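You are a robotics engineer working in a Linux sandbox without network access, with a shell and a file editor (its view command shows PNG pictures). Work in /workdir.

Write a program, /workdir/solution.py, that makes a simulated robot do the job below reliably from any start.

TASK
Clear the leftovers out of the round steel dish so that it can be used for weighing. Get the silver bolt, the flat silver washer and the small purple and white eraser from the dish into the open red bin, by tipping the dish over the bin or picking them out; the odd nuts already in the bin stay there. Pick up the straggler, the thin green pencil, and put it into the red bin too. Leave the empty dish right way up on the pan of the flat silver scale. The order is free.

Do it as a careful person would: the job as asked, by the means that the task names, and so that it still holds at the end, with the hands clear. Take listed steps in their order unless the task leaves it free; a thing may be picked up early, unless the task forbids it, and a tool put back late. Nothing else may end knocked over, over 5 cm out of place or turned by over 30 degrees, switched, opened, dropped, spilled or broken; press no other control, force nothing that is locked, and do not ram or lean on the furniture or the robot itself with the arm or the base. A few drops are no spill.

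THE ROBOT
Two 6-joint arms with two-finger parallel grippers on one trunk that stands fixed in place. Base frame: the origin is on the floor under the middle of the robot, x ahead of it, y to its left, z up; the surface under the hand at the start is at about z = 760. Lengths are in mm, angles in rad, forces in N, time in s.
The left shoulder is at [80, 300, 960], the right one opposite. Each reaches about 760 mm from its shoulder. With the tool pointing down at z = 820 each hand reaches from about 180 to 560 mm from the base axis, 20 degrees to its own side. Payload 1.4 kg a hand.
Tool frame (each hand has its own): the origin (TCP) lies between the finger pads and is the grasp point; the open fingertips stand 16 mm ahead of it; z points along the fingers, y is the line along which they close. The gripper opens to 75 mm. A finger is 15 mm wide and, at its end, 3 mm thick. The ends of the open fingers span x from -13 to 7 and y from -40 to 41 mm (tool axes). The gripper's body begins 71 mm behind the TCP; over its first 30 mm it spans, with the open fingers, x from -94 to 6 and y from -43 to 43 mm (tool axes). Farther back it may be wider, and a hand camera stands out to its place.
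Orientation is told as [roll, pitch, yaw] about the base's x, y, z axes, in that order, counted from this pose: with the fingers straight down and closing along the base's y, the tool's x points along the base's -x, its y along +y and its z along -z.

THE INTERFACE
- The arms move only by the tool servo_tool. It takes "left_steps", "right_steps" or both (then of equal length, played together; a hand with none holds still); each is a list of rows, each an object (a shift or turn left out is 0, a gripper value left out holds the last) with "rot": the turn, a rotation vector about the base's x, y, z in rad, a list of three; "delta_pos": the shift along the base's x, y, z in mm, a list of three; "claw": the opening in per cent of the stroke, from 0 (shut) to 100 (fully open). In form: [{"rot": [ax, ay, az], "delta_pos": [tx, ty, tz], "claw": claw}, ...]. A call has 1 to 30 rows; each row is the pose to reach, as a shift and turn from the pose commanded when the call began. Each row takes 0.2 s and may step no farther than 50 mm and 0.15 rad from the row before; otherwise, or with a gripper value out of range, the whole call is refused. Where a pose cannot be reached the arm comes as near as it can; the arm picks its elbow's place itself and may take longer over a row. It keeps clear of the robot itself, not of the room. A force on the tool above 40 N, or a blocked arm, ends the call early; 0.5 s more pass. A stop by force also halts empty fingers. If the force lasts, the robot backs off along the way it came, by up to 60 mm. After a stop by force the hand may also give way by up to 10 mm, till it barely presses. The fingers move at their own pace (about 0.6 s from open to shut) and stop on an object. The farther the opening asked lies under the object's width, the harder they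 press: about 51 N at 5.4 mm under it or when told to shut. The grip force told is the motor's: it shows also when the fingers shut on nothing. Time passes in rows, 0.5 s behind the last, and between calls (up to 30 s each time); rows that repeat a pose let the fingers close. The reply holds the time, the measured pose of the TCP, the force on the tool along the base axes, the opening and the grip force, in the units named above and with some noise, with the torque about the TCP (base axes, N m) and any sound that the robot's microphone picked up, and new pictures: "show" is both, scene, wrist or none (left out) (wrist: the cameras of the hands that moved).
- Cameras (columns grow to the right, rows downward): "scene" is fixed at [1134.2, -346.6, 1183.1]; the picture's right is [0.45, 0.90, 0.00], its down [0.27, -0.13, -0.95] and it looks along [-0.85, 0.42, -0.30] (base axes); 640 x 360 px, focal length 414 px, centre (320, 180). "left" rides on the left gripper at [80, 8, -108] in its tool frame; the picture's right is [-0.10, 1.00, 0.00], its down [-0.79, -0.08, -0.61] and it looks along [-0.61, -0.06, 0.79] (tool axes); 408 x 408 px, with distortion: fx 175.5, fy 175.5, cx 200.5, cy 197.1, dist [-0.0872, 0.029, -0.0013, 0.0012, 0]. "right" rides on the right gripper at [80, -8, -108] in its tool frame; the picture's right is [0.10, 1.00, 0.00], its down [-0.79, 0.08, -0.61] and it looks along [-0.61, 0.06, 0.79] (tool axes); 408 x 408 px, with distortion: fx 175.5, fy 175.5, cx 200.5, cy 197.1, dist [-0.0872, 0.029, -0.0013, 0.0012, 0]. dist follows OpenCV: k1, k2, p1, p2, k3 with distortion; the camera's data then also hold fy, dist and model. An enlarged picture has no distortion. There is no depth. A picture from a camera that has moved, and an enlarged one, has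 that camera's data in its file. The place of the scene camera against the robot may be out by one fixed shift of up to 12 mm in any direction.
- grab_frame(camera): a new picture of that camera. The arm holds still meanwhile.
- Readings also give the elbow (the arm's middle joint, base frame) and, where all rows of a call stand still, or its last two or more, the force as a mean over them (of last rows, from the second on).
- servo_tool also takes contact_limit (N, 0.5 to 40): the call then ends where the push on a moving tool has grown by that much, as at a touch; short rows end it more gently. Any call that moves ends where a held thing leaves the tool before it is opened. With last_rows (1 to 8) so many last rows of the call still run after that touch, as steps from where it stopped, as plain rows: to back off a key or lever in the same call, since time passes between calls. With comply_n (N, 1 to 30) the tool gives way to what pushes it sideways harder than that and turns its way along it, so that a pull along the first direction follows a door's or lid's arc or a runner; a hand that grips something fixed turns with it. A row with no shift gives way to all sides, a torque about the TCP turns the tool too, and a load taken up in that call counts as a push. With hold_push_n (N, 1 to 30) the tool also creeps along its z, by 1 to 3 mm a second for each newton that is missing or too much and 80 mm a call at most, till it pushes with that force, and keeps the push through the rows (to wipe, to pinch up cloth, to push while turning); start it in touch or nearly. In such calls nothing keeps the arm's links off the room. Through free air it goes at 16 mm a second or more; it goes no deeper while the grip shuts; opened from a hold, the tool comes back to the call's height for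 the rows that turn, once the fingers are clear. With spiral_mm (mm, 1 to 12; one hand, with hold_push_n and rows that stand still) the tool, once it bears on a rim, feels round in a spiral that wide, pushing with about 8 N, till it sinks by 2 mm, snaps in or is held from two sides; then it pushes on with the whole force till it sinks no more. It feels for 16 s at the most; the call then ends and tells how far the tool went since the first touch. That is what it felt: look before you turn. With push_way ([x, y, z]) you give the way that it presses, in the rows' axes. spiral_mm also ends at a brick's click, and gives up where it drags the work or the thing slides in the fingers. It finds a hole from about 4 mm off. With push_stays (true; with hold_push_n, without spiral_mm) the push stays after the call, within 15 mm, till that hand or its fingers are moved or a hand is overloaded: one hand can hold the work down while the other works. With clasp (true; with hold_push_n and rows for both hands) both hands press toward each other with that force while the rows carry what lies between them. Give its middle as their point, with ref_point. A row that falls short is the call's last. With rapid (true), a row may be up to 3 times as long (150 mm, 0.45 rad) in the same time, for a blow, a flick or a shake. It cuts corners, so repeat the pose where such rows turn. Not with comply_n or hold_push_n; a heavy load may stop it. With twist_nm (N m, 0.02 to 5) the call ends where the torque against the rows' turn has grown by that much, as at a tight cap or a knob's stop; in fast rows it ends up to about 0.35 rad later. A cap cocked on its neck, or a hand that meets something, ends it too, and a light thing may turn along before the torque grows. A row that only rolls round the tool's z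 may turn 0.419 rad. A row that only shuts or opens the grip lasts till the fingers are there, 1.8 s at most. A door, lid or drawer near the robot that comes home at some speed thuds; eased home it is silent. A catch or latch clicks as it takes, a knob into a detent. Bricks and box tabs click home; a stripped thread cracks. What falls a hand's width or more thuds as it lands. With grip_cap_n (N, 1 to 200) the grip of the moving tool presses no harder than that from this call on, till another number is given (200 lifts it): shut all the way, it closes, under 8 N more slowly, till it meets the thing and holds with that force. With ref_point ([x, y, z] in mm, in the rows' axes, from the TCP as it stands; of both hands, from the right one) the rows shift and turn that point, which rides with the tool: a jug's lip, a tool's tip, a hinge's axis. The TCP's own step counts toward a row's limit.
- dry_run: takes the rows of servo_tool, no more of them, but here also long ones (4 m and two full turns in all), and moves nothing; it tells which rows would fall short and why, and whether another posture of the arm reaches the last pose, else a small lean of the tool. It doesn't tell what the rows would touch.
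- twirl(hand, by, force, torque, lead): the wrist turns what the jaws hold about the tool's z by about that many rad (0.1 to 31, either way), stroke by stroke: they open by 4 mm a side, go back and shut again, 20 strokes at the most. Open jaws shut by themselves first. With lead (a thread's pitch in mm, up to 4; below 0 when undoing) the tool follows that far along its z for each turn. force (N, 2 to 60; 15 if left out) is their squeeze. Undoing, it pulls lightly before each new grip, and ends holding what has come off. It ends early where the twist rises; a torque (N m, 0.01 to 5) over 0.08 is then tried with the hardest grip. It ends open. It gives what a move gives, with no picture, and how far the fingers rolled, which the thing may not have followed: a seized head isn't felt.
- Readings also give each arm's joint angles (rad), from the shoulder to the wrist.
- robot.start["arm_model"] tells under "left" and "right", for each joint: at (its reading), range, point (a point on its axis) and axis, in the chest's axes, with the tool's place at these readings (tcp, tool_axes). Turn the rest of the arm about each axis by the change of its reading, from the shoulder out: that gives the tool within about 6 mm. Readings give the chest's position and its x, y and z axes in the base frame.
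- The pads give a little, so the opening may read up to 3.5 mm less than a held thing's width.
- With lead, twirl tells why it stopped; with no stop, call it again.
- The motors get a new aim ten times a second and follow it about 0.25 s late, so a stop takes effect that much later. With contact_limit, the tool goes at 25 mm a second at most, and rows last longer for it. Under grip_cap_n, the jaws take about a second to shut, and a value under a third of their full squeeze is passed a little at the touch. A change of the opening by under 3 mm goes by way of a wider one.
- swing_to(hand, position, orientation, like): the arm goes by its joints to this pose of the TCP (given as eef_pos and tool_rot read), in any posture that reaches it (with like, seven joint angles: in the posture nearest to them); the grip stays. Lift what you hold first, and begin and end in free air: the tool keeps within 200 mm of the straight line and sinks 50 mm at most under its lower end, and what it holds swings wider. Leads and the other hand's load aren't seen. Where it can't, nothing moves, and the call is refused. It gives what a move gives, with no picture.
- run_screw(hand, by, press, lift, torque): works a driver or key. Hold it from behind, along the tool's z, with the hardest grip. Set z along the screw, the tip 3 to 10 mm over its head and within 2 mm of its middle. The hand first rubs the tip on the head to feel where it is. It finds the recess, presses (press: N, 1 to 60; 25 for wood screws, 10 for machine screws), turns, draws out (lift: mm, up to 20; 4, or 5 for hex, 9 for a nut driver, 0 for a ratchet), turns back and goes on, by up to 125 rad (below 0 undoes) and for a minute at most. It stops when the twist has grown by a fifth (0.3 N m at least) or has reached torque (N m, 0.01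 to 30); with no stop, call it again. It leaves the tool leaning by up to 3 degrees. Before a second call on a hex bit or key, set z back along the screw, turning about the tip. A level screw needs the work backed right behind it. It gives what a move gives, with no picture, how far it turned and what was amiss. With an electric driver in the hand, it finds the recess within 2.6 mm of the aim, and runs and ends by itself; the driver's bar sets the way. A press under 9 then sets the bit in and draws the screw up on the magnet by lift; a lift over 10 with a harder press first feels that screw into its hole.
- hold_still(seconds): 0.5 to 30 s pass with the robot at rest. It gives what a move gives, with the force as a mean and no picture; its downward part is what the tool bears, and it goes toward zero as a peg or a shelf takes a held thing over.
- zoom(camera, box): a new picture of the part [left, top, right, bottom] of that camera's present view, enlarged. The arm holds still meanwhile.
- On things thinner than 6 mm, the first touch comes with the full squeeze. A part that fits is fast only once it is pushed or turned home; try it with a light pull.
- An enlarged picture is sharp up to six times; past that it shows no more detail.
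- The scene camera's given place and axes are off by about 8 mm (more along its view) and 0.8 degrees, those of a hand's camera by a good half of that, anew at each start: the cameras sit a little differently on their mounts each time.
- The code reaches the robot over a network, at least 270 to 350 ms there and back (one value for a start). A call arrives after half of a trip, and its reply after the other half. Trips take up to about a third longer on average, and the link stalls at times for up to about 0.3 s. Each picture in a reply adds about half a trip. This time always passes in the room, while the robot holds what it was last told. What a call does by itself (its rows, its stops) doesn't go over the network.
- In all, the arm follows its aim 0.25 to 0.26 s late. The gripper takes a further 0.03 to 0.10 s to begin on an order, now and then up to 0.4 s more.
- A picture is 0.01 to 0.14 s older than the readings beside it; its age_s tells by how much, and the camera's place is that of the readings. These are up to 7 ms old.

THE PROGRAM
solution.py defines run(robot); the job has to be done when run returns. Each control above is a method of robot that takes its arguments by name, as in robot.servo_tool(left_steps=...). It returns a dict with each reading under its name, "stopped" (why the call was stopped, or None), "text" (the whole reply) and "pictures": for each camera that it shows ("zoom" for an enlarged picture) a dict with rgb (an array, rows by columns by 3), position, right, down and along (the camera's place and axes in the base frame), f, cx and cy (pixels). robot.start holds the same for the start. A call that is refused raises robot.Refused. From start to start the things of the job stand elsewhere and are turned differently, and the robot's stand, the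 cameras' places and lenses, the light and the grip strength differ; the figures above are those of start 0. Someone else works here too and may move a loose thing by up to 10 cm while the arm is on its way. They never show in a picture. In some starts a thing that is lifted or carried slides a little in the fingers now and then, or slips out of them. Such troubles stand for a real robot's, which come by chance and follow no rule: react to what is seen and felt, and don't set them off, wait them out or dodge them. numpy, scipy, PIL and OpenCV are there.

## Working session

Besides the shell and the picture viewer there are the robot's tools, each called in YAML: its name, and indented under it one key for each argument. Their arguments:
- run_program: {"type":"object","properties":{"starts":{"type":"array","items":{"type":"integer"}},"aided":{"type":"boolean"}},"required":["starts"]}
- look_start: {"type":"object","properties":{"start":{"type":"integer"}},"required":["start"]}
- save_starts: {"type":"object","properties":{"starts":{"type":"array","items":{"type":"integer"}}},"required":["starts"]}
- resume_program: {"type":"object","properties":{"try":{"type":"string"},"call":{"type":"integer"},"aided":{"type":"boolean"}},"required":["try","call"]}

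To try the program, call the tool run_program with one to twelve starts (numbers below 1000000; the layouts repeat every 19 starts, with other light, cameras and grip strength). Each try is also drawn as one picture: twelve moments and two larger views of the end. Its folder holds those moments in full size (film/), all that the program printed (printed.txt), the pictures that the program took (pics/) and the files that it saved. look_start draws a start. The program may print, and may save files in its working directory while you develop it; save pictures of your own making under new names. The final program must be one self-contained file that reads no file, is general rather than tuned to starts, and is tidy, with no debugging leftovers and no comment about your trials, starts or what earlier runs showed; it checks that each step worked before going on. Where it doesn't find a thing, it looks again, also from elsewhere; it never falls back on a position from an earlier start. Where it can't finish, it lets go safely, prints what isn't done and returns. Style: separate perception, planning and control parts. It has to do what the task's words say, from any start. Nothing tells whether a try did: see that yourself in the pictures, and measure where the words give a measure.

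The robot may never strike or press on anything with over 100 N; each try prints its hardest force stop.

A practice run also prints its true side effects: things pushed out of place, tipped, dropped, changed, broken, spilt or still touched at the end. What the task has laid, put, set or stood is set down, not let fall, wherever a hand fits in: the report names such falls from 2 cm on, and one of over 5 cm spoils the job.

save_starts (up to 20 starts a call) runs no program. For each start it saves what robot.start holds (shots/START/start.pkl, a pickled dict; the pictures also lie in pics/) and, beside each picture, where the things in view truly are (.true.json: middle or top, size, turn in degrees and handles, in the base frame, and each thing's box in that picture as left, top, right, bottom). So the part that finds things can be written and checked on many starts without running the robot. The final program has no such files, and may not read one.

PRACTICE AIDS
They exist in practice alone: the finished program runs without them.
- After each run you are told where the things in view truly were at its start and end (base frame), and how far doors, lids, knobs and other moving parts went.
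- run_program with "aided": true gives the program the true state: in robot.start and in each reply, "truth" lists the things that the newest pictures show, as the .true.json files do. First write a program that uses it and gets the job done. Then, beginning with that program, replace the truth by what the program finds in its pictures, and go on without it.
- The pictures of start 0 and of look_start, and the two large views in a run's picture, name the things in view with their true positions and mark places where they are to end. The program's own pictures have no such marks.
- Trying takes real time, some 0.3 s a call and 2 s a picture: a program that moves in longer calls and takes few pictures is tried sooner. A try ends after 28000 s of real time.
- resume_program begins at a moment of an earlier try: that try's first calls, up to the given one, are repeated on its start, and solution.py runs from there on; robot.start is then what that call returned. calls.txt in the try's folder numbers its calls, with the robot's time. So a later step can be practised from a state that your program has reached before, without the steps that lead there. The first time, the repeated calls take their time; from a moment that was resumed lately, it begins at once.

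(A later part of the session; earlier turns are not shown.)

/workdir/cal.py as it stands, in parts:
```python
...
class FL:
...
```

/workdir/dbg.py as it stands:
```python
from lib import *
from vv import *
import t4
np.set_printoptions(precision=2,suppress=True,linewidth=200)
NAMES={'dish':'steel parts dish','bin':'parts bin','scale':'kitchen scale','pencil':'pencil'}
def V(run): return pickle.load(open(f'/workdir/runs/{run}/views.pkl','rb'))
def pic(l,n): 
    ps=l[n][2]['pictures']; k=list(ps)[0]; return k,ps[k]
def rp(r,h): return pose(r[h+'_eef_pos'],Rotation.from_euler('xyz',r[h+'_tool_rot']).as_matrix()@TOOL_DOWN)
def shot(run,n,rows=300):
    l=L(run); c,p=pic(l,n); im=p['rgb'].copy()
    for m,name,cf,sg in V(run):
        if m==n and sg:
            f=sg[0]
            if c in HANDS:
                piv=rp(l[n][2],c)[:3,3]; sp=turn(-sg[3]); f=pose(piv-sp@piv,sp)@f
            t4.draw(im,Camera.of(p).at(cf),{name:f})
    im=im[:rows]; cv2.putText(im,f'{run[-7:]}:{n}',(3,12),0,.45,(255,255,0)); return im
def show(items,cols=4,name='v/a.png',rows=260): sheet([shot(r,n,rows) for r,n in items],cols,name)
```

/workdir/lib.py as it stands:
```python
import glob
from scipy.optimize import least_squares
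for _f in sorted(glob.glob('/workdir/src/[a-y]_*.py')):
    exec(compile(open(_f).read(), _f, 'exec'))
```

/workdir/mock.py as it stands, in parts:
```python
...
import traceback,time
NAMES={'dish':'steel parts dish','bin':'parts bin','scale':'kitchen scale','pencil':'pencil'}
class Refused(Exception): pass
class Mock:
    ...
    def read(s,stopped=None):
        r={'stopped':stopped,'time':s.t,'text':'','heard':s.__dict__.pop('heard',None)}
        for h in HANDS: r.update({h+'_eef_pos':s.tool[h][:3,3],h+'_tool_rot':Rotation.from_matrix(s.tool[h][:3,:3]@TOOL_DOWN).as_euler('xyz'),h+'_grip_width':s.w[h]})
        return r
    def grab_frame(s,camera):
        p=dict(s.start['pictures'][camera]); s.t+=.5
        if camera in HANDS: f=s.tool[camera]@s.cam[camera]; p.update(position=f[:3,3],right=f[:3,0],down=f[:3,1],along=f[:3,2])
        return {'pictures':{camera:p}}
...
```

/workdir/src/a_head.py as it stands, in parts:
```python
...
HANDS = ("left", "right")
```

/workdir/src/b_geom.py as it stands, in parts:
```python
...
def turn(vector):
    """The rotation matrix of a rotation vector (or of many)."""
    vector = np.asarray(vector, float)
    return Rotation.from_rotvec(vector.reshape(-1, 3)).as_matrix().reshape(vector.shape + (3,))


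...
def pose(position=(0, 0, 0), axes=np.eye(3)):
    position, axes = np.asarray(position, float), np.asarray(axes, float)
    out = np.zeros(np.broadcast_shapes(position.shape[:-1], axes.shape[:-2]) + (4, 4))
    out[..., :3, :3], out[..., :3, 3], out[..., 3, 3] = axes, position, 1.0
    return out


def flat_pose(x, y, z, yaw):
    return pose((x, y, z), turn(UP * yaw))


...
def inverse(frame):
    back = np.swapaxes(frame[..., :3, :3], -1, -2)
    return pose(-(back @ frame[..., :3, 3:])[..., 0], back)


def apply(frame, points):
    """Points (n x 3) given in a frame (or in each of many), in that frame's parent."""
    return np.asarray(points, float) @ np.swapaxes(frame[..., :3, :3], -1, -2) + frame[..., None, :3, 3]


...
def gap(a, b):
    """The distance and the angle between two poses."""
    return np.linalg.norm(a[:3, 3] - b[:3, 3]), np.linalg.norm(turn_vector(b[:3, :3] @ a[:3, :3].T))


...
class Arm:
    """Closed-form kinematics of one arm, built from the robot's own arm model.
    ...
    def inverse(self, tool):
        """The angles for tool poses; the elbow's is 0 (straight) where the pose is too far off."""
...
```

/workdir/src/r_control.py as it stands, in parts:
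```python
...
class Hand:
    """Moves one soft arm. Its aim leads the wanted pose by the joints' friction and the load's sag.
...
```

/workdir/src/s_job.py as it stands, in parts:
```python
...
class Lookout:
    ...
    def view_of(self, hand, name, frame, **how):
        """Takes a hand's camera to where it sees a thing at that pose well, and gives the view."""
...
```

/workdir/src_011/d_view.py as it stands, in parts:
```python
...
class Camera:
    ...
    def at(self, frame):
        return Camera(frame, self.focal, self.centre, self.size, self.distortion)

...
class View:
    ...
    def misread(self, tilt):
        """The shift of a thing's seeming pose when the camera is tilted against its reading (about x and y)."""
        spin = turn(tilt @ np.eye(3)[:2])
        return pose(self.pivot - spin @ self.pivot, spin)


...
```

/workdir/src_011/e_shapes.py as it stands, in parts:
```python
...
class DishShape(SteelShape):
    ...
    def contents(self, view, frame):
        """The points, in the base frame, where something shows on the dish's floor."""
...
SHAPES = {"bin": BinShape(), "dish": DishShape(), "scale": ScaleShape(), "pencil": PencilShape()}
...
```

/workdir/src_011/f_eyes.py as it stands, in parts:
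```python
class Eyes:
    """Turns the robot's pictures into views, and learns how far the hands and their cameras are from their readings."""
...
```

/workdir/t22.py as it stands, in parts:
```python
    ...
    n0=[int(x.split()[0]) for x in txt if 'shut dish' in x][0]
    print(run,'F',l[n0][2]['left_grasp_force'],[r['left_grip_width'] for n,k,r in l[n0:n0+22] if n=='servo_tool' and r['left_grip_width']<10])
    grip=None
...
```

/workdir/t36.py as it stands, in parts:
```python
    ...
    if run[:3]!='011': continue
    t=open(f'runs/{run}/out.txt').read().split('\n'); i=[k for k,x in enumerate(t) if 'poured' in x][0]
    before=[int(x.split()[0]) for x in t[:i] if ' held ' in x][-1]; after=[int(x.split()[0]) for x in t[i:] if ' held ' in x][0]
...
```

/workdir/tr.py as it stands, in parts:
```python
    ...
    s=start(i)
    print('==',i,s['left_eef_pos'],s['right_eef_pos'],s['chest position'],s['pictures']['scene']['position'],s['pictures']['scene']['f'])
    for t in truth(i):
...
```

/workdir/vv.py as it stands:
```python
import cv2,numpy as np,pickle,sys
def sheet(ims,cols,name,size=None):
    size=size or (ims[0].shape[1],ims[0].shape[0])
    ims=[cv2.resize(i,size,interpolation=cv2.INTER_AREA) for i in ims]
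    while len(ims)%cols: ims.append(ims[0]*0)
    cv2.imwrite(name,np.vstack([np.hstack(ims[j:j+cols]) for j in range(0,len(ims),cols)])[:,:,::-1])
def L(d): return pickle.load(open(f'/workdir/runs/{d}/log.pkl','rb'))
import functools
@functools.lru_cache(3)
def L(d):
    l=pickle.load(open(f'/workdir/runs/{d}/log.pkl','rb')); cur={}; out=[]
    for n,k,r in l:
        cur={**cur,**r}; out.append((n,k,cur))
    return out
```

```bash
cd /workdir; cut -c1-130 runs/012_start46/out.txt | grep -v "spot bin\|spot pencil\|hold dish" | awk '!(/spot dish/ && $1==p){print} {p=$1}' | sed -n 1,150p
```

```text
  5  10.3 spot dish [537.  66. 756.] yaw 0 w0.97 s1.00 tilt [0.7 0.2] | err [ 1.  6. -4.] 0
  5  10.3 spot scale [ 526. -243.  757.] yaw -90 w0.95 s1.00 tilt [0.4 0.2] | err [10. -3. -3.] -0
  7  27.4 tilt left [-0.58  5.07  0.  ] 8.47
  9  32.6 plan left pencil -inf
 11  37.0 tilt left [-0.62  5.06  0.  ] 10.71
 13  42.5 spot scale [ 502. -260.  781.] yaw -92 w1.22 s0.89 tilt [0.6 1.9] | err [-14. -20.  21.] -2
 13  42.5 tilt left [-1.1   5.91  0.  ] 15.92
 16  54.9 spot dish [520.  42. 771.] yaw 0 w1.03 s0.95 tilt [2.1 3. ] | err [-16. -18.  11.] 0
 16  54.9 contents 2220
 16  54.9 plan left dish -2.08
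 18  64.3 spot dish [528.  40. 776.] yaw 0 w0.88 s1.00 tilt [ 1.8 -1.1] | err [ -8. -20.  16.] 0
 20  68.5 spot dish [526.  42. 778.] yaw 0 w0.85 s1.00 tilt [ 0.8 -1.5] | err [-10. -18.  18.] 0
 25  78.5 down dish [ 2.83  1.06 -8.96] s dish[536, 60, 781] y-90.0 t0
 27  82.0 shut dish 4.4
 29  84.6 held 0.82 r64 h19 [0. 2. 0.] lean 50 s dish[520, 60, 843] y-80.0 t1
 29  84.6 pour -1.02
 31  91.9 held 0.86 r64 h20 [ 1.  0. -1.] lean 50 s dish[460, 374, 951] y-145.0 t30
 32  91.9 confirm bin 6.75 0.0
    34 98.9 heard: thud
    35 101.3 heard: thud
 37 105.3 poured
 40 110.8 held 0.90 r67 h21 [-2.  1. -1.] lean 51 s dish[463, 374, 948] y-145.0 t29
 40 110.8 place -0.77
 43 119.4 held 0.98 r67 h21 [-1.  0. -1.] lean 51 s dish[527, -225, 841] y173.0 t2
 44 119.4 spot scale [ 509. -266.  788.] yaw -93 w0.71 s0.61 tilt [ 0.7 -1.8] | err [ -7. -26.  28.] -3
 44 119.4 confirm scale 11.37 0.02
 44 119.4 place -0.79
 46 126.0 met 4.34
 53 144.8 spot scale [ 521. -245.  763.] yaw -92 w1.11 s1.00 tilt [1.8 3.7] | err [ 5. -5.  3.] -2
 53 144.8 tilt right [1.53 3.39 0.  ] 2.49
 55 151.0 spot dish [ 539. -244.  788.] yaw 0 w1.00 s1.00 tilt [-1.7 -1.5] | err [ 8. -8. 10.] 0
 55 151.0 contents 0
 55 151.0 off pan 5.89
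 58 160.1 tilt left [-0.87  5.95  0.  ] 13.86
 61 168.1 plan left pencil -1.44
 67 178.5 SETBACK the pencil lies farther off than it seemed
 71 187.4 tilt left [-0.98  5.19  0.  ] 14.25
 73 192.3 plan left pencil -1.76
 77 204.8 spot scale [ 523. -244.  765.] yaw -92 w1.07 s0.98 tilt [ 0.1 -0. ] | err [ 7. -4.  5.] -2
 77 204.8 tilt right [1.6  3.39 0.  ] 3.59
 79 210.6 plan right pencil -0.18
 88 225.3 down pencil [ 1.48  0.63 12.35] pencil[628, -86, 764] y-8.0 t0
   !!! MOVED pencil[628, -86, 764] y-8.0 t0 pencil[629, -83, 764] y-6.0 t16
 90 228.8 shut pencil 5.3
 92 231.3 hold pencil 5.3
 92 231.3 place -0.0
 93 234.2 hold pencil 5.3
 93 234.2 place -0.0
   !!! MOVED pencil[533, 25, 781] y3.0 t17 pencil[530, 23, 773] y3.0 t16
   !!! MOVED pencil[530, 23, 773] y3.0 t16 pencil[534, 26, 779] y3.0 t16
   !!! MOVED pencil[534, 26, 779] y3.0 t16 pencil[534, 26, 764] y3.0 t16
 97 240.8 met 9.9
104 260.4 plan left pencil -0.23
113 277.4 down pencil [ 1.24 -1.7  -1.98] pencil[534, 27, 764] y3.0 t0
   !!! MOVED pencil[534, 27, 764] y3.0 t0 pencil[535, 23, 764] y3.0 t32
115 280.8 shut pencil 5.4
117 283.6 hold pencil 5.5
117 283.6 into bin -0.09
119 287.6 tilt left [-0.56  5.71  0.  ] 13.23
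119 287.6 into bin -0.09
122 293.5 confirm bin 8.97 0.0
122 293.5 hold pencil 5.5
125 300.8 met 6.3
131 313.1 tilt left [-0.56  5.66  0.  ] 11.71
131 313.1 in bin pencil 180
134 320.9 spot scale [ 521. -241.  765.] yaw -92 w1.08 s0.98 tilt [0.6 0.4] | err [ 5. -1.  5.] -2
134 320.9 tilt right [1.9  3.61 0.  ] 4.25
136 327.6 spot dish [ 546. -238.  785.] yaw 0 w0.94 s1.00 tilt [-1.5 -2.3] | err [15. -2.  7.] 0
136 327.6 contents 203
136 327.6 off pan 7.6
136 327.6 SETBACK something still shows in the dish
139 337.3 tilt left [-0.48  5.85  0.  ] 11.46
141 342.9 spot scale [ 511. -258.  778.] yaw -92 w0.84 s0.91 tilt [ 0.4 -1.7] | err [ -5. -18.  18.] -2
141 342.9 tilt left [0.27 5.43 0.  ] 14.64
143 348.3 spot dish [ 518. -250.  796.] yaw 0 w0.75 s1.00 tilt [2.  3.9] | err [-13. -14.  18.] 0
143 348.3 contents 16
143 348.3 plan left dish -2.92
146 355.0 spot dish [ 523. -259.  799.] yaw 0 w0.83 s1.00 tilt [0.3 0.1] | err [ -8. -23.  21.] 0
149 360.6 spot dish [ 517. -252.  806.] yaw 0 w0.86 s0.91 tilt [0.4 0.9] | err [-14. -16.  28.] 0
152 368.1 down dish [ 1.42 -2.14 -2.18] s dish[531, -236, 799] y172.0 t0
154 371.6 shut dish 5.7
   STOPPED stopped in row 8 (left hand): the arm was blocked; the commanded pose is now the measured one
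155 374.5 SETBACK the left arm was stopped in row 8 (left hand): the arm was blocked; the commanded pose is now the measured one
157 378.6 place -0.58
159 380.3 held 0.91 r66 h18 [ 1. -1.  1.] lean 47 s dish[518, -234, 817] y151.0 t3
159 380.3 place -0.63
164 389.6 met 5.65
169 400.2 tilt left [-0.13  5.07  0.  ] 14.54
171 405.6 spot scale [ 502. -261.  783.] yaw -92 w0.95 s0.97 tilt [0.3 2.3] | err [-14. -21.  23.] -2
171 405.6 tilt left [-0.91  5.91  0.  ] 18.66
173 411.3 spot dish [ 505. -254.  798.] yaw 0 w0.77 s1.00 tilt [2.4 3. ] | err [-15. -18.  20.] 0
173 411.3 contents 132
173 411.3 plan left dish -3.13
175 419.5 spot dish [ 509. -267.  800.] yaw 0 w0.84 s1.00 tilt [1.3 1. ] | err [-11. -31.  22.] 0
179 426.4 spot dish [ 508. -261.  803.] yaw 0 w0.71 s0.95 tilt [0.5 3.3] | err [-12. -25.  25.] 0
183 432.7 spot dish [ 509. -260.  805.] yaw 0 w0.79 s1.00 tilt [0.3 3.2] | err [-11. -24.  27.] 0
188 442.5 down dish [ 1.29 -0.57 -1.76] s dish[520, -237, 799] y152.0 t0
190 446.0 shut dish 5.5
   STOPPED stopped in row 8 (left hand): the arm was blocked; the commanded pose is now the measured one
191 448.9 SETBACK the left arm was stopped in row 8 (left hand): the arm was blocked; the commanded pose is now the measured one
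193 453.0 place -0.69
195 454.7 held 0.92 r67 h23 [ 1.  3. -2.] lean 51 s dish[517, -229, 843] y142.0 t2
195 454.7 place -0.53
199 462.6 met 0.48
204 472.7 tilt left [-0.77  5.81  0.  ] 11.45
206 477.4 spot scale [ 494. -264.  781.] yaw -92 w0.95 s1.00 tilt [ 1.2 -0.3] | err [-22. -24.  21.] -2
206 477.4 tilt left [-0.31  6.19  0.  ] 15.99
208 482.9 spot dish [ 504. -252.  806.] yaw 0 w0.93 s1.00 tilt [ 0.9 -0.7] | err [-15. -20.  28.] 0
208 482.9 contents 0
208 482.9 plan left dish -2.43
211 492.9 spot dish [ 506. -246.  808.] yaw 0 w0.84 s1.00 tilt [-0.   1.5] | err [-13. -14.  30.] 0
214 498.8 spot dish [ 506. -247.  807.] yaw 0 w0.98 s1.00 tilt [0.2 1.8] | err [-13. -15.  29.] 0
218 507.9 down dish [ 3.89 -2.69 -7.38] s dish[519, -232, 799] y141.0 t0
220 511.3 shut dish 5.3
222 513.9 held 0.77 r62 h17 [-1. -3. -5.] lean 45 s dish[508, -226, 867] y135.0 t2
222 513.9 pour -1.07
225 522.8 held 0.95 r63 h17 [-1. -0. -0.] lean 45 s dish[437, 355, 942] y128.0 t35
228 528.6 tilt left [-1.17  5.72  0.  ] 15.12
228 528.6 pour -1.06
230 533.1 held 0.91 r64 h17 [3. 1. 2.] lean 46 s dish[466, 369, 941] y149.0 t36
231 533.1 confirm bin 10.4 0.01
236 546.9 poured
239 552.0 held 0.89 r64 h17 [-1. -0. -2.] lean 46 s dish[466, 369, 942] y148.0 t35
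239 552.0 pour -1.04
241 555.7 held 0.93 r63 h15 [ 1. -2.  2.] lean 44 s dish[467, 376, 951] y130.0 t36
242 555.7 confirm bin 10.56 0.01
247 569.1 poured
250 574.6 held 0.96 r63 h15 [-0.  0.  0.] lean 44 s dish[461, 376, 950] y127.0 t35
250 574.6 place -0.0
252 581.5 held 0.82 r61 h15 [-2. -0. -4.] lean 44 s dish[513, 48, 813] y-167.0 t5
252 581.5 place -0.0
254 586.9 met 9.58
261 603.7 spot scale [ 521. -246.  764.] yaw -92 w1.29 s1.00 tilt [-0.2  0.4] | err [ 5. -6.  4.] -2
261 603.7 tilt right [1.79 3.78 0.  ] 3.94
263 611.1 spot dish [527.  43. 770.] yaw 0 w0.94 s1.00 tilt [-0.8  1.9] | err [ 0.  7. 10.] 0
263 611.1 contents 0
263 611.1 plan right dish -0.75
265 617.4 spot dish [528.  43. 770.] yaw 0 w0.87 s0.96 tilt [-3.6 -0. ] | err [ 1.  7. 10.] 0
267 621.9 spot dish [530.  47. 773.] yaw 0 w0.97 s0.90 tilt [-1.9 -1.6] | err [ 3. 11. 13.] 0
271 631.1 down dish [  0.08   0.38 -11.77] s dish[527, 36, 781] y-163.0 t0
273 634.6 shut dish 2.7
275 637.2 held 1.05 r66 h14 [-1.  1.  0.] lean 21 s dish[528, 35, 849] y-162.0 t2
275 637.2 place -1.01
277 643.0 held 1.02 r65 h13 [ 0.  1. -2.] lean 21 s dish[530, -248, 835] y107.0 t3
278 643.0 spot scale [ 525. -241.  769.] yaw -92 w0.97 s0.59 tilt [-0.7  0.1] | err [ 9. -1.  9.] -2
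278 643.0 confirm scale 8.59 0.0
278 643.0 place -1.89
280 650.0 met 3.87
285 657.6 spot scale [ 522. -251.  764.] yaw -93 w1.09 s1.00 tilt [-2.3  0.5] | err [  6. -11.   4.] -3
285 657.6 tilt right [0.68 4.1  0.  ] 4.02
```

```bash
cd /workdir; cat > t37.py <<'E'
from dbg import *
ims=[]
for run in sys.argv[1:]:
    t=open(f'runs/{run}/out.txt').read().split('\n'); l=L(run)
    a=[int(x.split()[0]) for x in t if 'shut pencil' in x][0]
    ns=[]
    for n in range(a,len(l)):
        if l[n][2]['left_grip_width']>10 or l[n][2]['left_grip_width']<2: break
        if l[n][0]=='grab_frame': ns.append(n)
    for n in (ns+ns[-1:]*4)[:4]:
        im=pic(l,n)[1]['rgb'][110:230,150:260]; im=cv2.resize(im,None,fx=2,fy=2,interpolation=cv2.INTER_CUBIC)
        im=(255*(im/255.)**.6).astype(np.uint8); cv2.putText(im,f'{run[-2:]}:{n}',(3,12),0,.45,(255,255,0)); ims.append(im)
    print(run,[(round(l[n][2]['left_eef_pos'][2],1),l[n][2]['left_force'][2]) for n in range(a-2,a+1)])
sheet(ims,8,'v/a.png')
E
python t37.py 012_start43 012_start38 012_start44 012_start39 012_start41 012_start42
```

```text
012_start43 [(779.4, 6.8), (785.4, 2.1), (785.3, 2.3)]
012_start38 [(778.5, 6.7), (779.9, -0.3), (779.7, 0.5)]
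012_start44 [(781.5, 4.6), (782.6, 0.1), (782.7, -0.5)]
012_start39 [(774.3, 7.8), (774.8, 0.7), (775.4, 0.4)]
012_start41 [(774.3, 6.1), (775.5, 0.1), (775.2, 0.2)]
012_start42 [(778.4, 7.3), (779.6, 2.3), (779.9, 1.2)]
```

View /workdir/v/a.png

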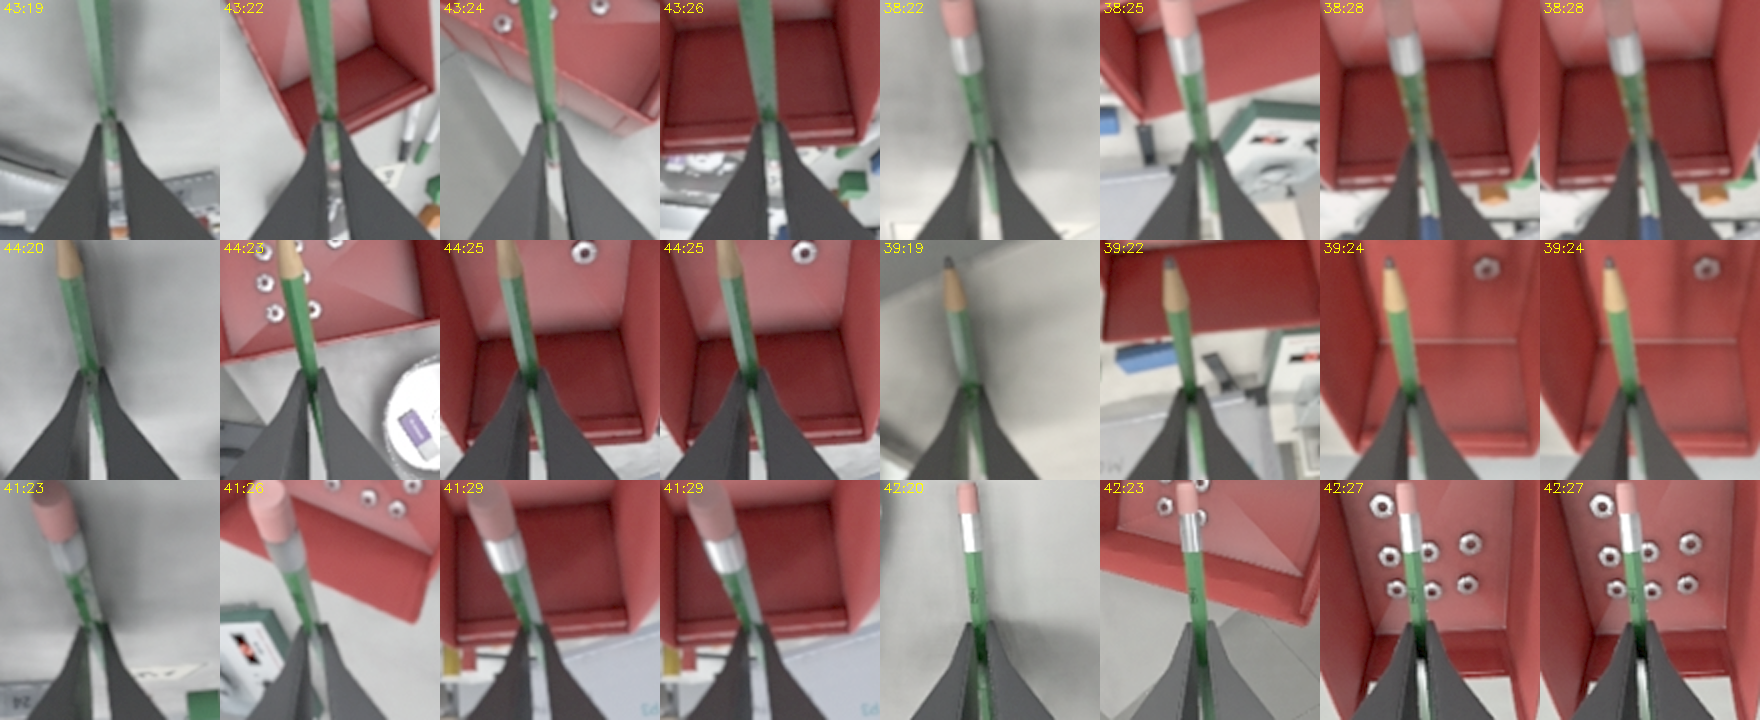

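```bash
cd /workdir; cat > t38.py <<'E'
from cal import *
# commanded vs measured pose over a run
def cmds(run,side):
    l=L(run); c=rp(l[0][2],side); out={}
    for n,(nm,k,r) in enumerate(l):
        rows=k.get(side+'_steps')
        if not rows: continue
        before=c; c=pose(c[:3,3]+rows[-1]['delta_pos'],turn(rows[-1]['rot'])@c[:3,:3]); m=rp(r,side)
        out[n]=((c-m)[:3,3].round(0),np.degrees(gap(c,m)[1]).round(1),np.round(rows[-1]['delta_pos']),len(rows),r['stopped'] and 'STOP',r[side+'_force'],m[:3,3].round(0),r[side+'_joint angles'][3])
        if r['stopped']: c=m
    return out
if __name__=='__main__':
    for run,ns in (('012_start46',(153,154,155,156,189,191,192,221)),('011_start27',(44,47,48,49))):
        o=cmds(run,'left')
        for n in ns: print(run[-2:],n,*o[n])
    import os
    a=[(np.linalg.norm(v[0]),v[1],run[-2:],n,v[4]) for run in os.listdir('runs') if run[:3] in('011','012') for n,v in cmds(run,'left').items()]
    print(sorted(a)[::-1][:16])
E
python t38.py | sed 's/np.float64//g'; grep -n -A1 "STOPPED\|fell short" runs/012_start46/out.txt | tail -12 | cut -c1-100
```

```text
46 153 [ 2.  0. -1.] 0.3 [ 0. -2. 11.] 3 None [-2.5, 3.1, 0.6] [ 511. -192.  829.] 0.972
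46 154 [-1.  1. -5.] 0.6 [0. 0. 0.] 5 None [-1.0, 0.2, 0.5] [ 513. -192.  833.] 0.963
46 155 [ 16. -21.  66.] 11.5 [  9. -11. 119.] 8 STOP [1.0, -0.6, -1.4] [ 505. -182.  881.] 0.845
46 156 [ 1. -2. 15.] 1.4 [-1.  1. 24.] 6 None [-2.6, 3.5, -4.2] [ 502. -179.  890.] 0.806
46 189 [ -9.   9. -20.] 4.0 [ 2.  1. 11.] 3 None [-1.3, 0.9, 0.4] [ 443. -249.  832.] 1.059
46 191 [  8. -11.  51.] 12.8 [  9. -12. 120.] 8 STOP [-1.0, 1.8, -2.1] [ 435. -240.  881.] 0.962
46 192 [ 2. -3. 19.] 1.6 [-1.  1. 25.] 6 None [-1.2, 1.8, -4.7] [ 432. -237.  887.] 0.929
46 221 [-1. -3. 28.] 6.9 [  3. -10. 124.] 9 None [-2.0, 0.7, -5.9] [ 531. -183.  905.] 0.904
27 44 [  8. -14.  31.] 6.0 [-113. -320.  -87.] 14 None [-5.9, 8.5, -3.6] [ 459. -250.  874.] 0.679
27 47 [ 13. -12.  51.] 7.9 [ 5.  4. -1.] 2 None [8.2, -12.0, -3.0] [ 459. -248.  852.] 0.796
27 48 [ 20. -20.  65.] 11.2 [-0. -2. 10.] 2 STOP [0.8, 0.3, -0.8] [ 452. -243.  848.] 0.813
27 49 [ 4. -6. 31.] 3.6 [-1.  2. 43.] 6 None [5.7, -7.9, -3.6] [ 446. -235.  860.] 0.941
[((71.08445681019164), (11.5), '46', 155, 'STOP'), ((70.88723439378913), (11.2), '27', 48, 'STOP'), ((64.53681120105021), (9.7), '46', 333, None), ((63.773035054010094), (10.7), '46', 337, None), ((53.98147830506312), (7.9), '27', 47, None), ((52.78257288158659), (12.8), '46', 191, 'STOP'), ((52.44044240850758), (8.3), '46', 335, None), ((51.01960407529639), (8.0), '46', 336, None), ((50.24937810560445), (7.7), '46', 332, None), ((49.122296363260546), (7.8), '46', 334, None), ((48.61069841094653), (4.5), '27', 166, None), ((47.22287581247038), (11.6), '46', 307, 'STOP'), ((45.36518488885502), (5.1), '46', 304, None), ((44.78839135311738), (2.5), '46', 397, 'STOP'), ((44.384682042344295), (11.9), '46', 354, None), ((43.657759905886145), (7.1), '15', 56, None)]
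147-191 448.9 SETBACK the left arm was stopped in row 8 (left hand): the arm was blocked; the comman
--
235:   STOPPED stopped in row 9 (left hand): the arm was blocked; the commanded pose is now the meas
236-307 713.5 SETBACK the left arm was stopped in row 9 (left hand): the arm was blocked; the comman
--
256:338 778.1 SETBACK the left arm fell short
257-342 787.2 spot bin [509. 289. 775.] yaw -148 w0.65 s0.96 tilt [ 0.  -1.1] | err [ 8. -2. 15.] -1
--
303:   STOPPED stopped in row 2 (left hand): the arm was blocked; the commanded pose is now the meas
304-397 909.4 SETBACK the left arm was stopped in row 2 (left hand): the arm was blocked; the comman
305:398 911.5 SETBACK the left arm fell short
306-400 915.6 place -0.38
```

```bash
cd /workdir; cat > t39.py <<'E'
from cal import *
import os,re
# true pencil in the true bin vs believed, at the pose over the bin
for run in sorted(os.listdir('runs')):
    if run[:3] not in('011','012'): continue
    l=L(run); t=open(f'runs/{run}/out.txt').read().split('\n'); vs=V(run)
    i=[k for k,x in enumerate(t) if ' into bin' in x][0]; n_lift=int(t[i].split()[0])
    n_conf=[int(x.split()[0]) for x in t[i:] if 'confirm bin' in x or 'hold pencil' in x][0]
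    T={}
    for n in range(n_conf+1):
        for x in l[n][2].get('truth',[]): T[x['name']]=x
    tb=flat_pose(*T['parts bin']['centre'][:2],760,np.radians(T['parts bin']['yaw'])); tool=rp(l[n_conf][2],'left')
    tips=apply(tool,[(0,0,16)])[0]; true=apply(inverse(tb),np.array([T['pencil']['centre']]))[0]
    b=[(n,sg) for n,name,cf,sg in vs if name=='bin' and sg]
    first=[sg for n,sg in b if n<n_lift][-1]; second=[sg for n,sg in b if n_lift<n<n_conf][-1]; conf=[sg for n,sg in b if n==n_conf][-1]
    print(run[-2:],'true',true.round(0),*[(apply(inverse(s[0]),tips[None])[0]-true).round(0) for s in (first,second,conf)],'sup %.2f seen %.2f'%conf[1:3])
E
python t39.py; cat > t40.py <<'E'
from cal import *
import os
# specks per part
for run in sorted(os.listdir('runs')):
    if run[:3] not in('011','012'): continue
    l=L(run); t=open(f'runs/{run}/out.txt').read().split('\n'); vs=V(run); link=FL(l[0][2]); hands={h:Hand(link,h) for h in HANDS}; eyes=Eyes(link,hands); o=[]
    for x in t:
        if ' contents ' not in x: continue
        n=int(x.split()[0]); link.reading=l[n][2]; c,p=pic(l,n); v=eyes.view_of(c,p)
        m=[(cf,sg) for k,name,cf,sg in vs if k==n and name=='dish' and sg]
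        if not m: continue
        cf,sg=m[-1]; v.camera=v.camera.at(cf); f=v.misread(-sg[3][:2])@sg[0]; pts=SHAPES['dish'].contents(v,f)
        if len(pts)>600:
            T={x['name']:x['centre'] for x in l[0][2]['truth']}; rel=pts[:,:2]-f[:2,3]
            d=[np.linalg.norm(rel-np.subtract(T[k],T['steel parts dish'])[:2],axis=1) for k in('bolt','washer','eraser')]
            o.append('washer %d'%np.sum(d[1]<17))
        else: o.append(len(pts))
    print(run[-2:],o,end='; ')
E
python t40.py
```

```text
13 true [ -4.  -7. 178.] [-1. 28. -8.] [  4.  28. -13.] [ 2. 28. -4.] sup 0.84 seen 0.74
14 true [ -9.   3. 170.] [8. 3. 2.] [7. 4. 2.] [ 4. 11. -2.] sup 0.87 seen 0.73
15 true [ -9.   5. 173.] [ 8. 26.  3.] [ 8. 24.  4.] [ 1. 29.  6.] sup 0.81 seen 0.83
16 true [-13.  -0. 179.] [ 2. 30. -8.] [11. 22. -3.] [ 5. 25. -2.] sup 0.76 seen 0.77
17 true [ -6. -18. 155.] [-8.  3.  6.] [ 6. 16.  6.] [-1. 38.  0.] sup 0.28 seen 0.71
18 true [  4.   5. 168.] [ -5. -25. -21.] [ -2. -19. -13.] [ -2. -17.  -4.] sup 0.82 seen 0.70
27 true [  1.  -3. 156.] [-2. -9. -2.] [-2. -8. -2.] [ -3. -12.   0.] sup 0.92 seen 0.59
28 true [  7.   2. 177.] [ -5. -11.  -8.] [-7. -9. -7.] [  1. -19.  -5.] sup 0.59 seen 0.57
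38 true [ -9.  -8. 158.] [  0. -10.  -1.] [ 8. -6. -6.] [ 3. -3. -4.] sup 0.90 seen 0.52
39 true [  8.  -4. 157.] [ -1. -16.   2.] [ -8. -13.  -3.] [ -2. -21.  -2.] sup 0.84 seen 0.71
41 true [ -2. -26. 153.] [-3.  0. -1.] [ 4.  4. -1.] [-2.  1.  1.] sup 0.89 seen 0.56
42 true [  4.  -3. 182.] [ -5.  24. -19.] [ -5.  27. -18.] [ -3.  27. -12.] sup 0.79 seen 0.80
43 true [-12.   3. 168.] [6. 9. 4.] [12.  3. -3.] [-0. 14.  1.] sup 0.92 seen 0.49
44 true [  4.   2. 160.] [ -8. -20.  -2.] [ -4. -17.  -5.] [  1. -16.  -0.] sup 0.88 seen 0.52
45 true [ -4.  -2. 155.] [ 5.  5. -0.] [ 4. -2. -3.] [ 1.  2. -3.] sup 0.90 seen 0.47
46 true [  1.  -2. 157.] [  1. -16.  -7.] [-2. -7. -5.] [ -2. -15.  -2.] sup 0.96 seen 0.51Traceback (most recent call last):
  File "/workdir/t40.py", line 14, in <module>
    T={x['name']:x['centre'] for x in l[0][2]['truth']}; rel=pts[:,:2]-f[:2,3]
                 ~^^^^^^^^^^
KeyError: 'centre'
```

```bash
cd /workdir; cat > t41.py <<'E'
from cal import *
def lags(run,side):
    l=L(run); link=FL(l[0][2]); arm=Hand(link,side).arm; c=rp(l[0][2],side); out={}
    for n,(nm,k,r) in enumerate(l):
        rows=k.get(side+'_steps')
        if not rows: continue
        c=pose(c[:3,3]+rows[-1]['delta_pos'],turn(rows[-1]['rot'])@c[:3,:3]); m=rp(r,side)
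        q=arm.zero+arm.sign*np.array(r[side+'_joint angles'])[Arm.JOINTS]
        out[n]=(np.degrees(q).round(0),np.degrees(arm.inverse(c)-q).round(1),r[side+'_grip_width'],r['stopped'] and 'STOP')
        if r['stopped']: c=m
    return out
if __name__=='__main__':
    for run,ns in (('012_start46',(28,30,33,35,36,41,42,45,150,153,155,156,158,191,221,332,333,334,335,337)),('011_start27',(43,44,47,48,49,50))):
        o=lags(run,'left')
        for n in ns:
            if n in o: print(run[-2:],n,*o[n])
E
python t41.py; sed -i "s/for x in l\[0\]\[2\]\['truth'\]}/for x in l[0][2]['truth'] if 'centre' in x}/" t40.py; python t40.py
```

```text
46 28 [-46.  48.  60.  36.  44. -25.] [-0.1 -1.8 -2.2  0.5  2.2  1.1] 4.4 None
46 30 [  8.  -3.  99.  61. -15.  82.] [ 0.1 -0.5 -0.5 -3.4  0.2  1. ] 4.4 None
46 33 [-3.  4. 90. 68.  6. 88.] [-0.3 -0.1 -2.  -1.3  2.1  0.3] 4.4 None
46 35 [-25.  22.  88.  71.  55.  85.] [ 0.  -0.5 -0.3 -1.3  4.1 -0.3] 4.4 None
46 36 [-29.  31.  93.  71.  74.  79.] [-0.2  0.3 -1.4 -0.3  4.3 -1.6] 4.4 None
46 41 [-23.  28.  66.  46. -25.  67.] [ 0.1 -0.2 -1.9 -2.8 -0.4  1.1] 4.7 None
46 42 [-48.  59.  40.  31. -33.  55.] [ 0.1 -0.1 -1.7 -4.2 -1.1  0.9] 4.7 None
46 45 [-48.  63.  40.  28. -33.  55.] [ 0.2 -0.3 -1.7 -3.5 -1.   1.6] 4.7 None
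46 150 [-52.  58.  46.  26.  27. -49.] [ 0.2  0.8  0.1 -0.5  0.1  0.4] 26.4 None
46 153 [-51.  65.  42.  23.  27. -48.] [ 0.1  0.3 -0.2 -0.4  0.1  0.1] 26.4 None
46 155 [-51.  61.  35.  38.  27. -47.] [ 0.  -2.9 -2.4 -5.3 -0.1 -1.8] 5.7 STOP
46 156 [-51.  61.  32.  41.  27. -47.] [-0.  -1.  -1.   0.6 -0.2  0.1] 5.7 None
46 158 [-47.  62.  39.  25.  13. -34.] [-0.  -2.2  0.6 -1.2 -0.2  0.9] 5.7 None
46 191 [-54.  58.  41.  30. -16.  37.] [ -1.5  -6.2   7.5 -11.6   5.3   3.8] 5.5 STOP
46 221 [-44.  58.  38.  27.  -1. -23.] [ 1.1 -3.9  4.9 -5.8 -5.3 -2.2] 5.3 None
46 332 [-53.  63.  42.  24.  29. -48.] [ 1.1  3.6 -1.3  5.2 -0.8  0.5] 26.0 None
46 333 [-52.  67.  38.  23.  29. -48.] [ 0.6  3.9 -0.4  5.8 -1.3  0.4] 26.0 None
46 334 [-52.  67.  38.  23.  29. -48.] [ 0.9  3.7 -1.9  6.  -0.4  0.1] 26.0 None
46 335 [-52.  67.  37.  23.  29. -48.] [ 0.7  3.5 -1.3  6.1 -0.7  0. ] 0.0 None
46 337 [-52.  67.  36.  21.  29. -48.] [ 1.1  3.4 -1.   8.2 -0.1  0.1] 26.0 None
27 43 [-25.  37.  52.  54. -14.  61.] [-0.2 -0.2 -2.1 -2.4  0.7  0.6] 4.7 None
27 44 [-52.  67.  25.  37. -16.  35.] [-0.3 -0.8 -1.2 -3.6  0.1  0.7] 4.7 None
27 47 [-52.  66.  32.  30. -19.  36.] [ 0.2 -3.1 -0.2 -4.2  0.   1.2] 4.7 None
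27 48 [-52.  66.  33.  32. -19.  35.] [ 0.2 -3.1 -1.4 -6.1  0.2  1.5] 4.7 STOP
27 49 [-52.  61.  40.  29. -19.  35.] [ 0.  -2.5  0.2 -1.4 -0.1 -0. ] 4.6 None
27 50 [-51.  54.  41.  26. -20.  35.] [-0.  -3.3  1.5 -2.2 -0.   0.1] 4.6 None
13 ['washer 804', 0]; 14 ['washer 0', 0]; 15 ['washer 5', 0]; 16 ['washer 3', 0]; 17 ['washer 0', 0, 30]; 18 ['washer 0', 0]; 27 ['washer 0', 0, 70]; 28 ['washer 0', 0, 0]; 38 ['washer 0', 0]; 39 ['washer 0', 0]; 41 ['washer 0', 0]; 42 ['washer 0', 0, 0]; 43 ['washer 120', 0, 176]; 44 ['washer 0', 0]; 45 ['washer 750', 0]; 46 ['washer 8', 0, 203, 16, 132, 0, 0, 229, 68, 147, 16]; 
```

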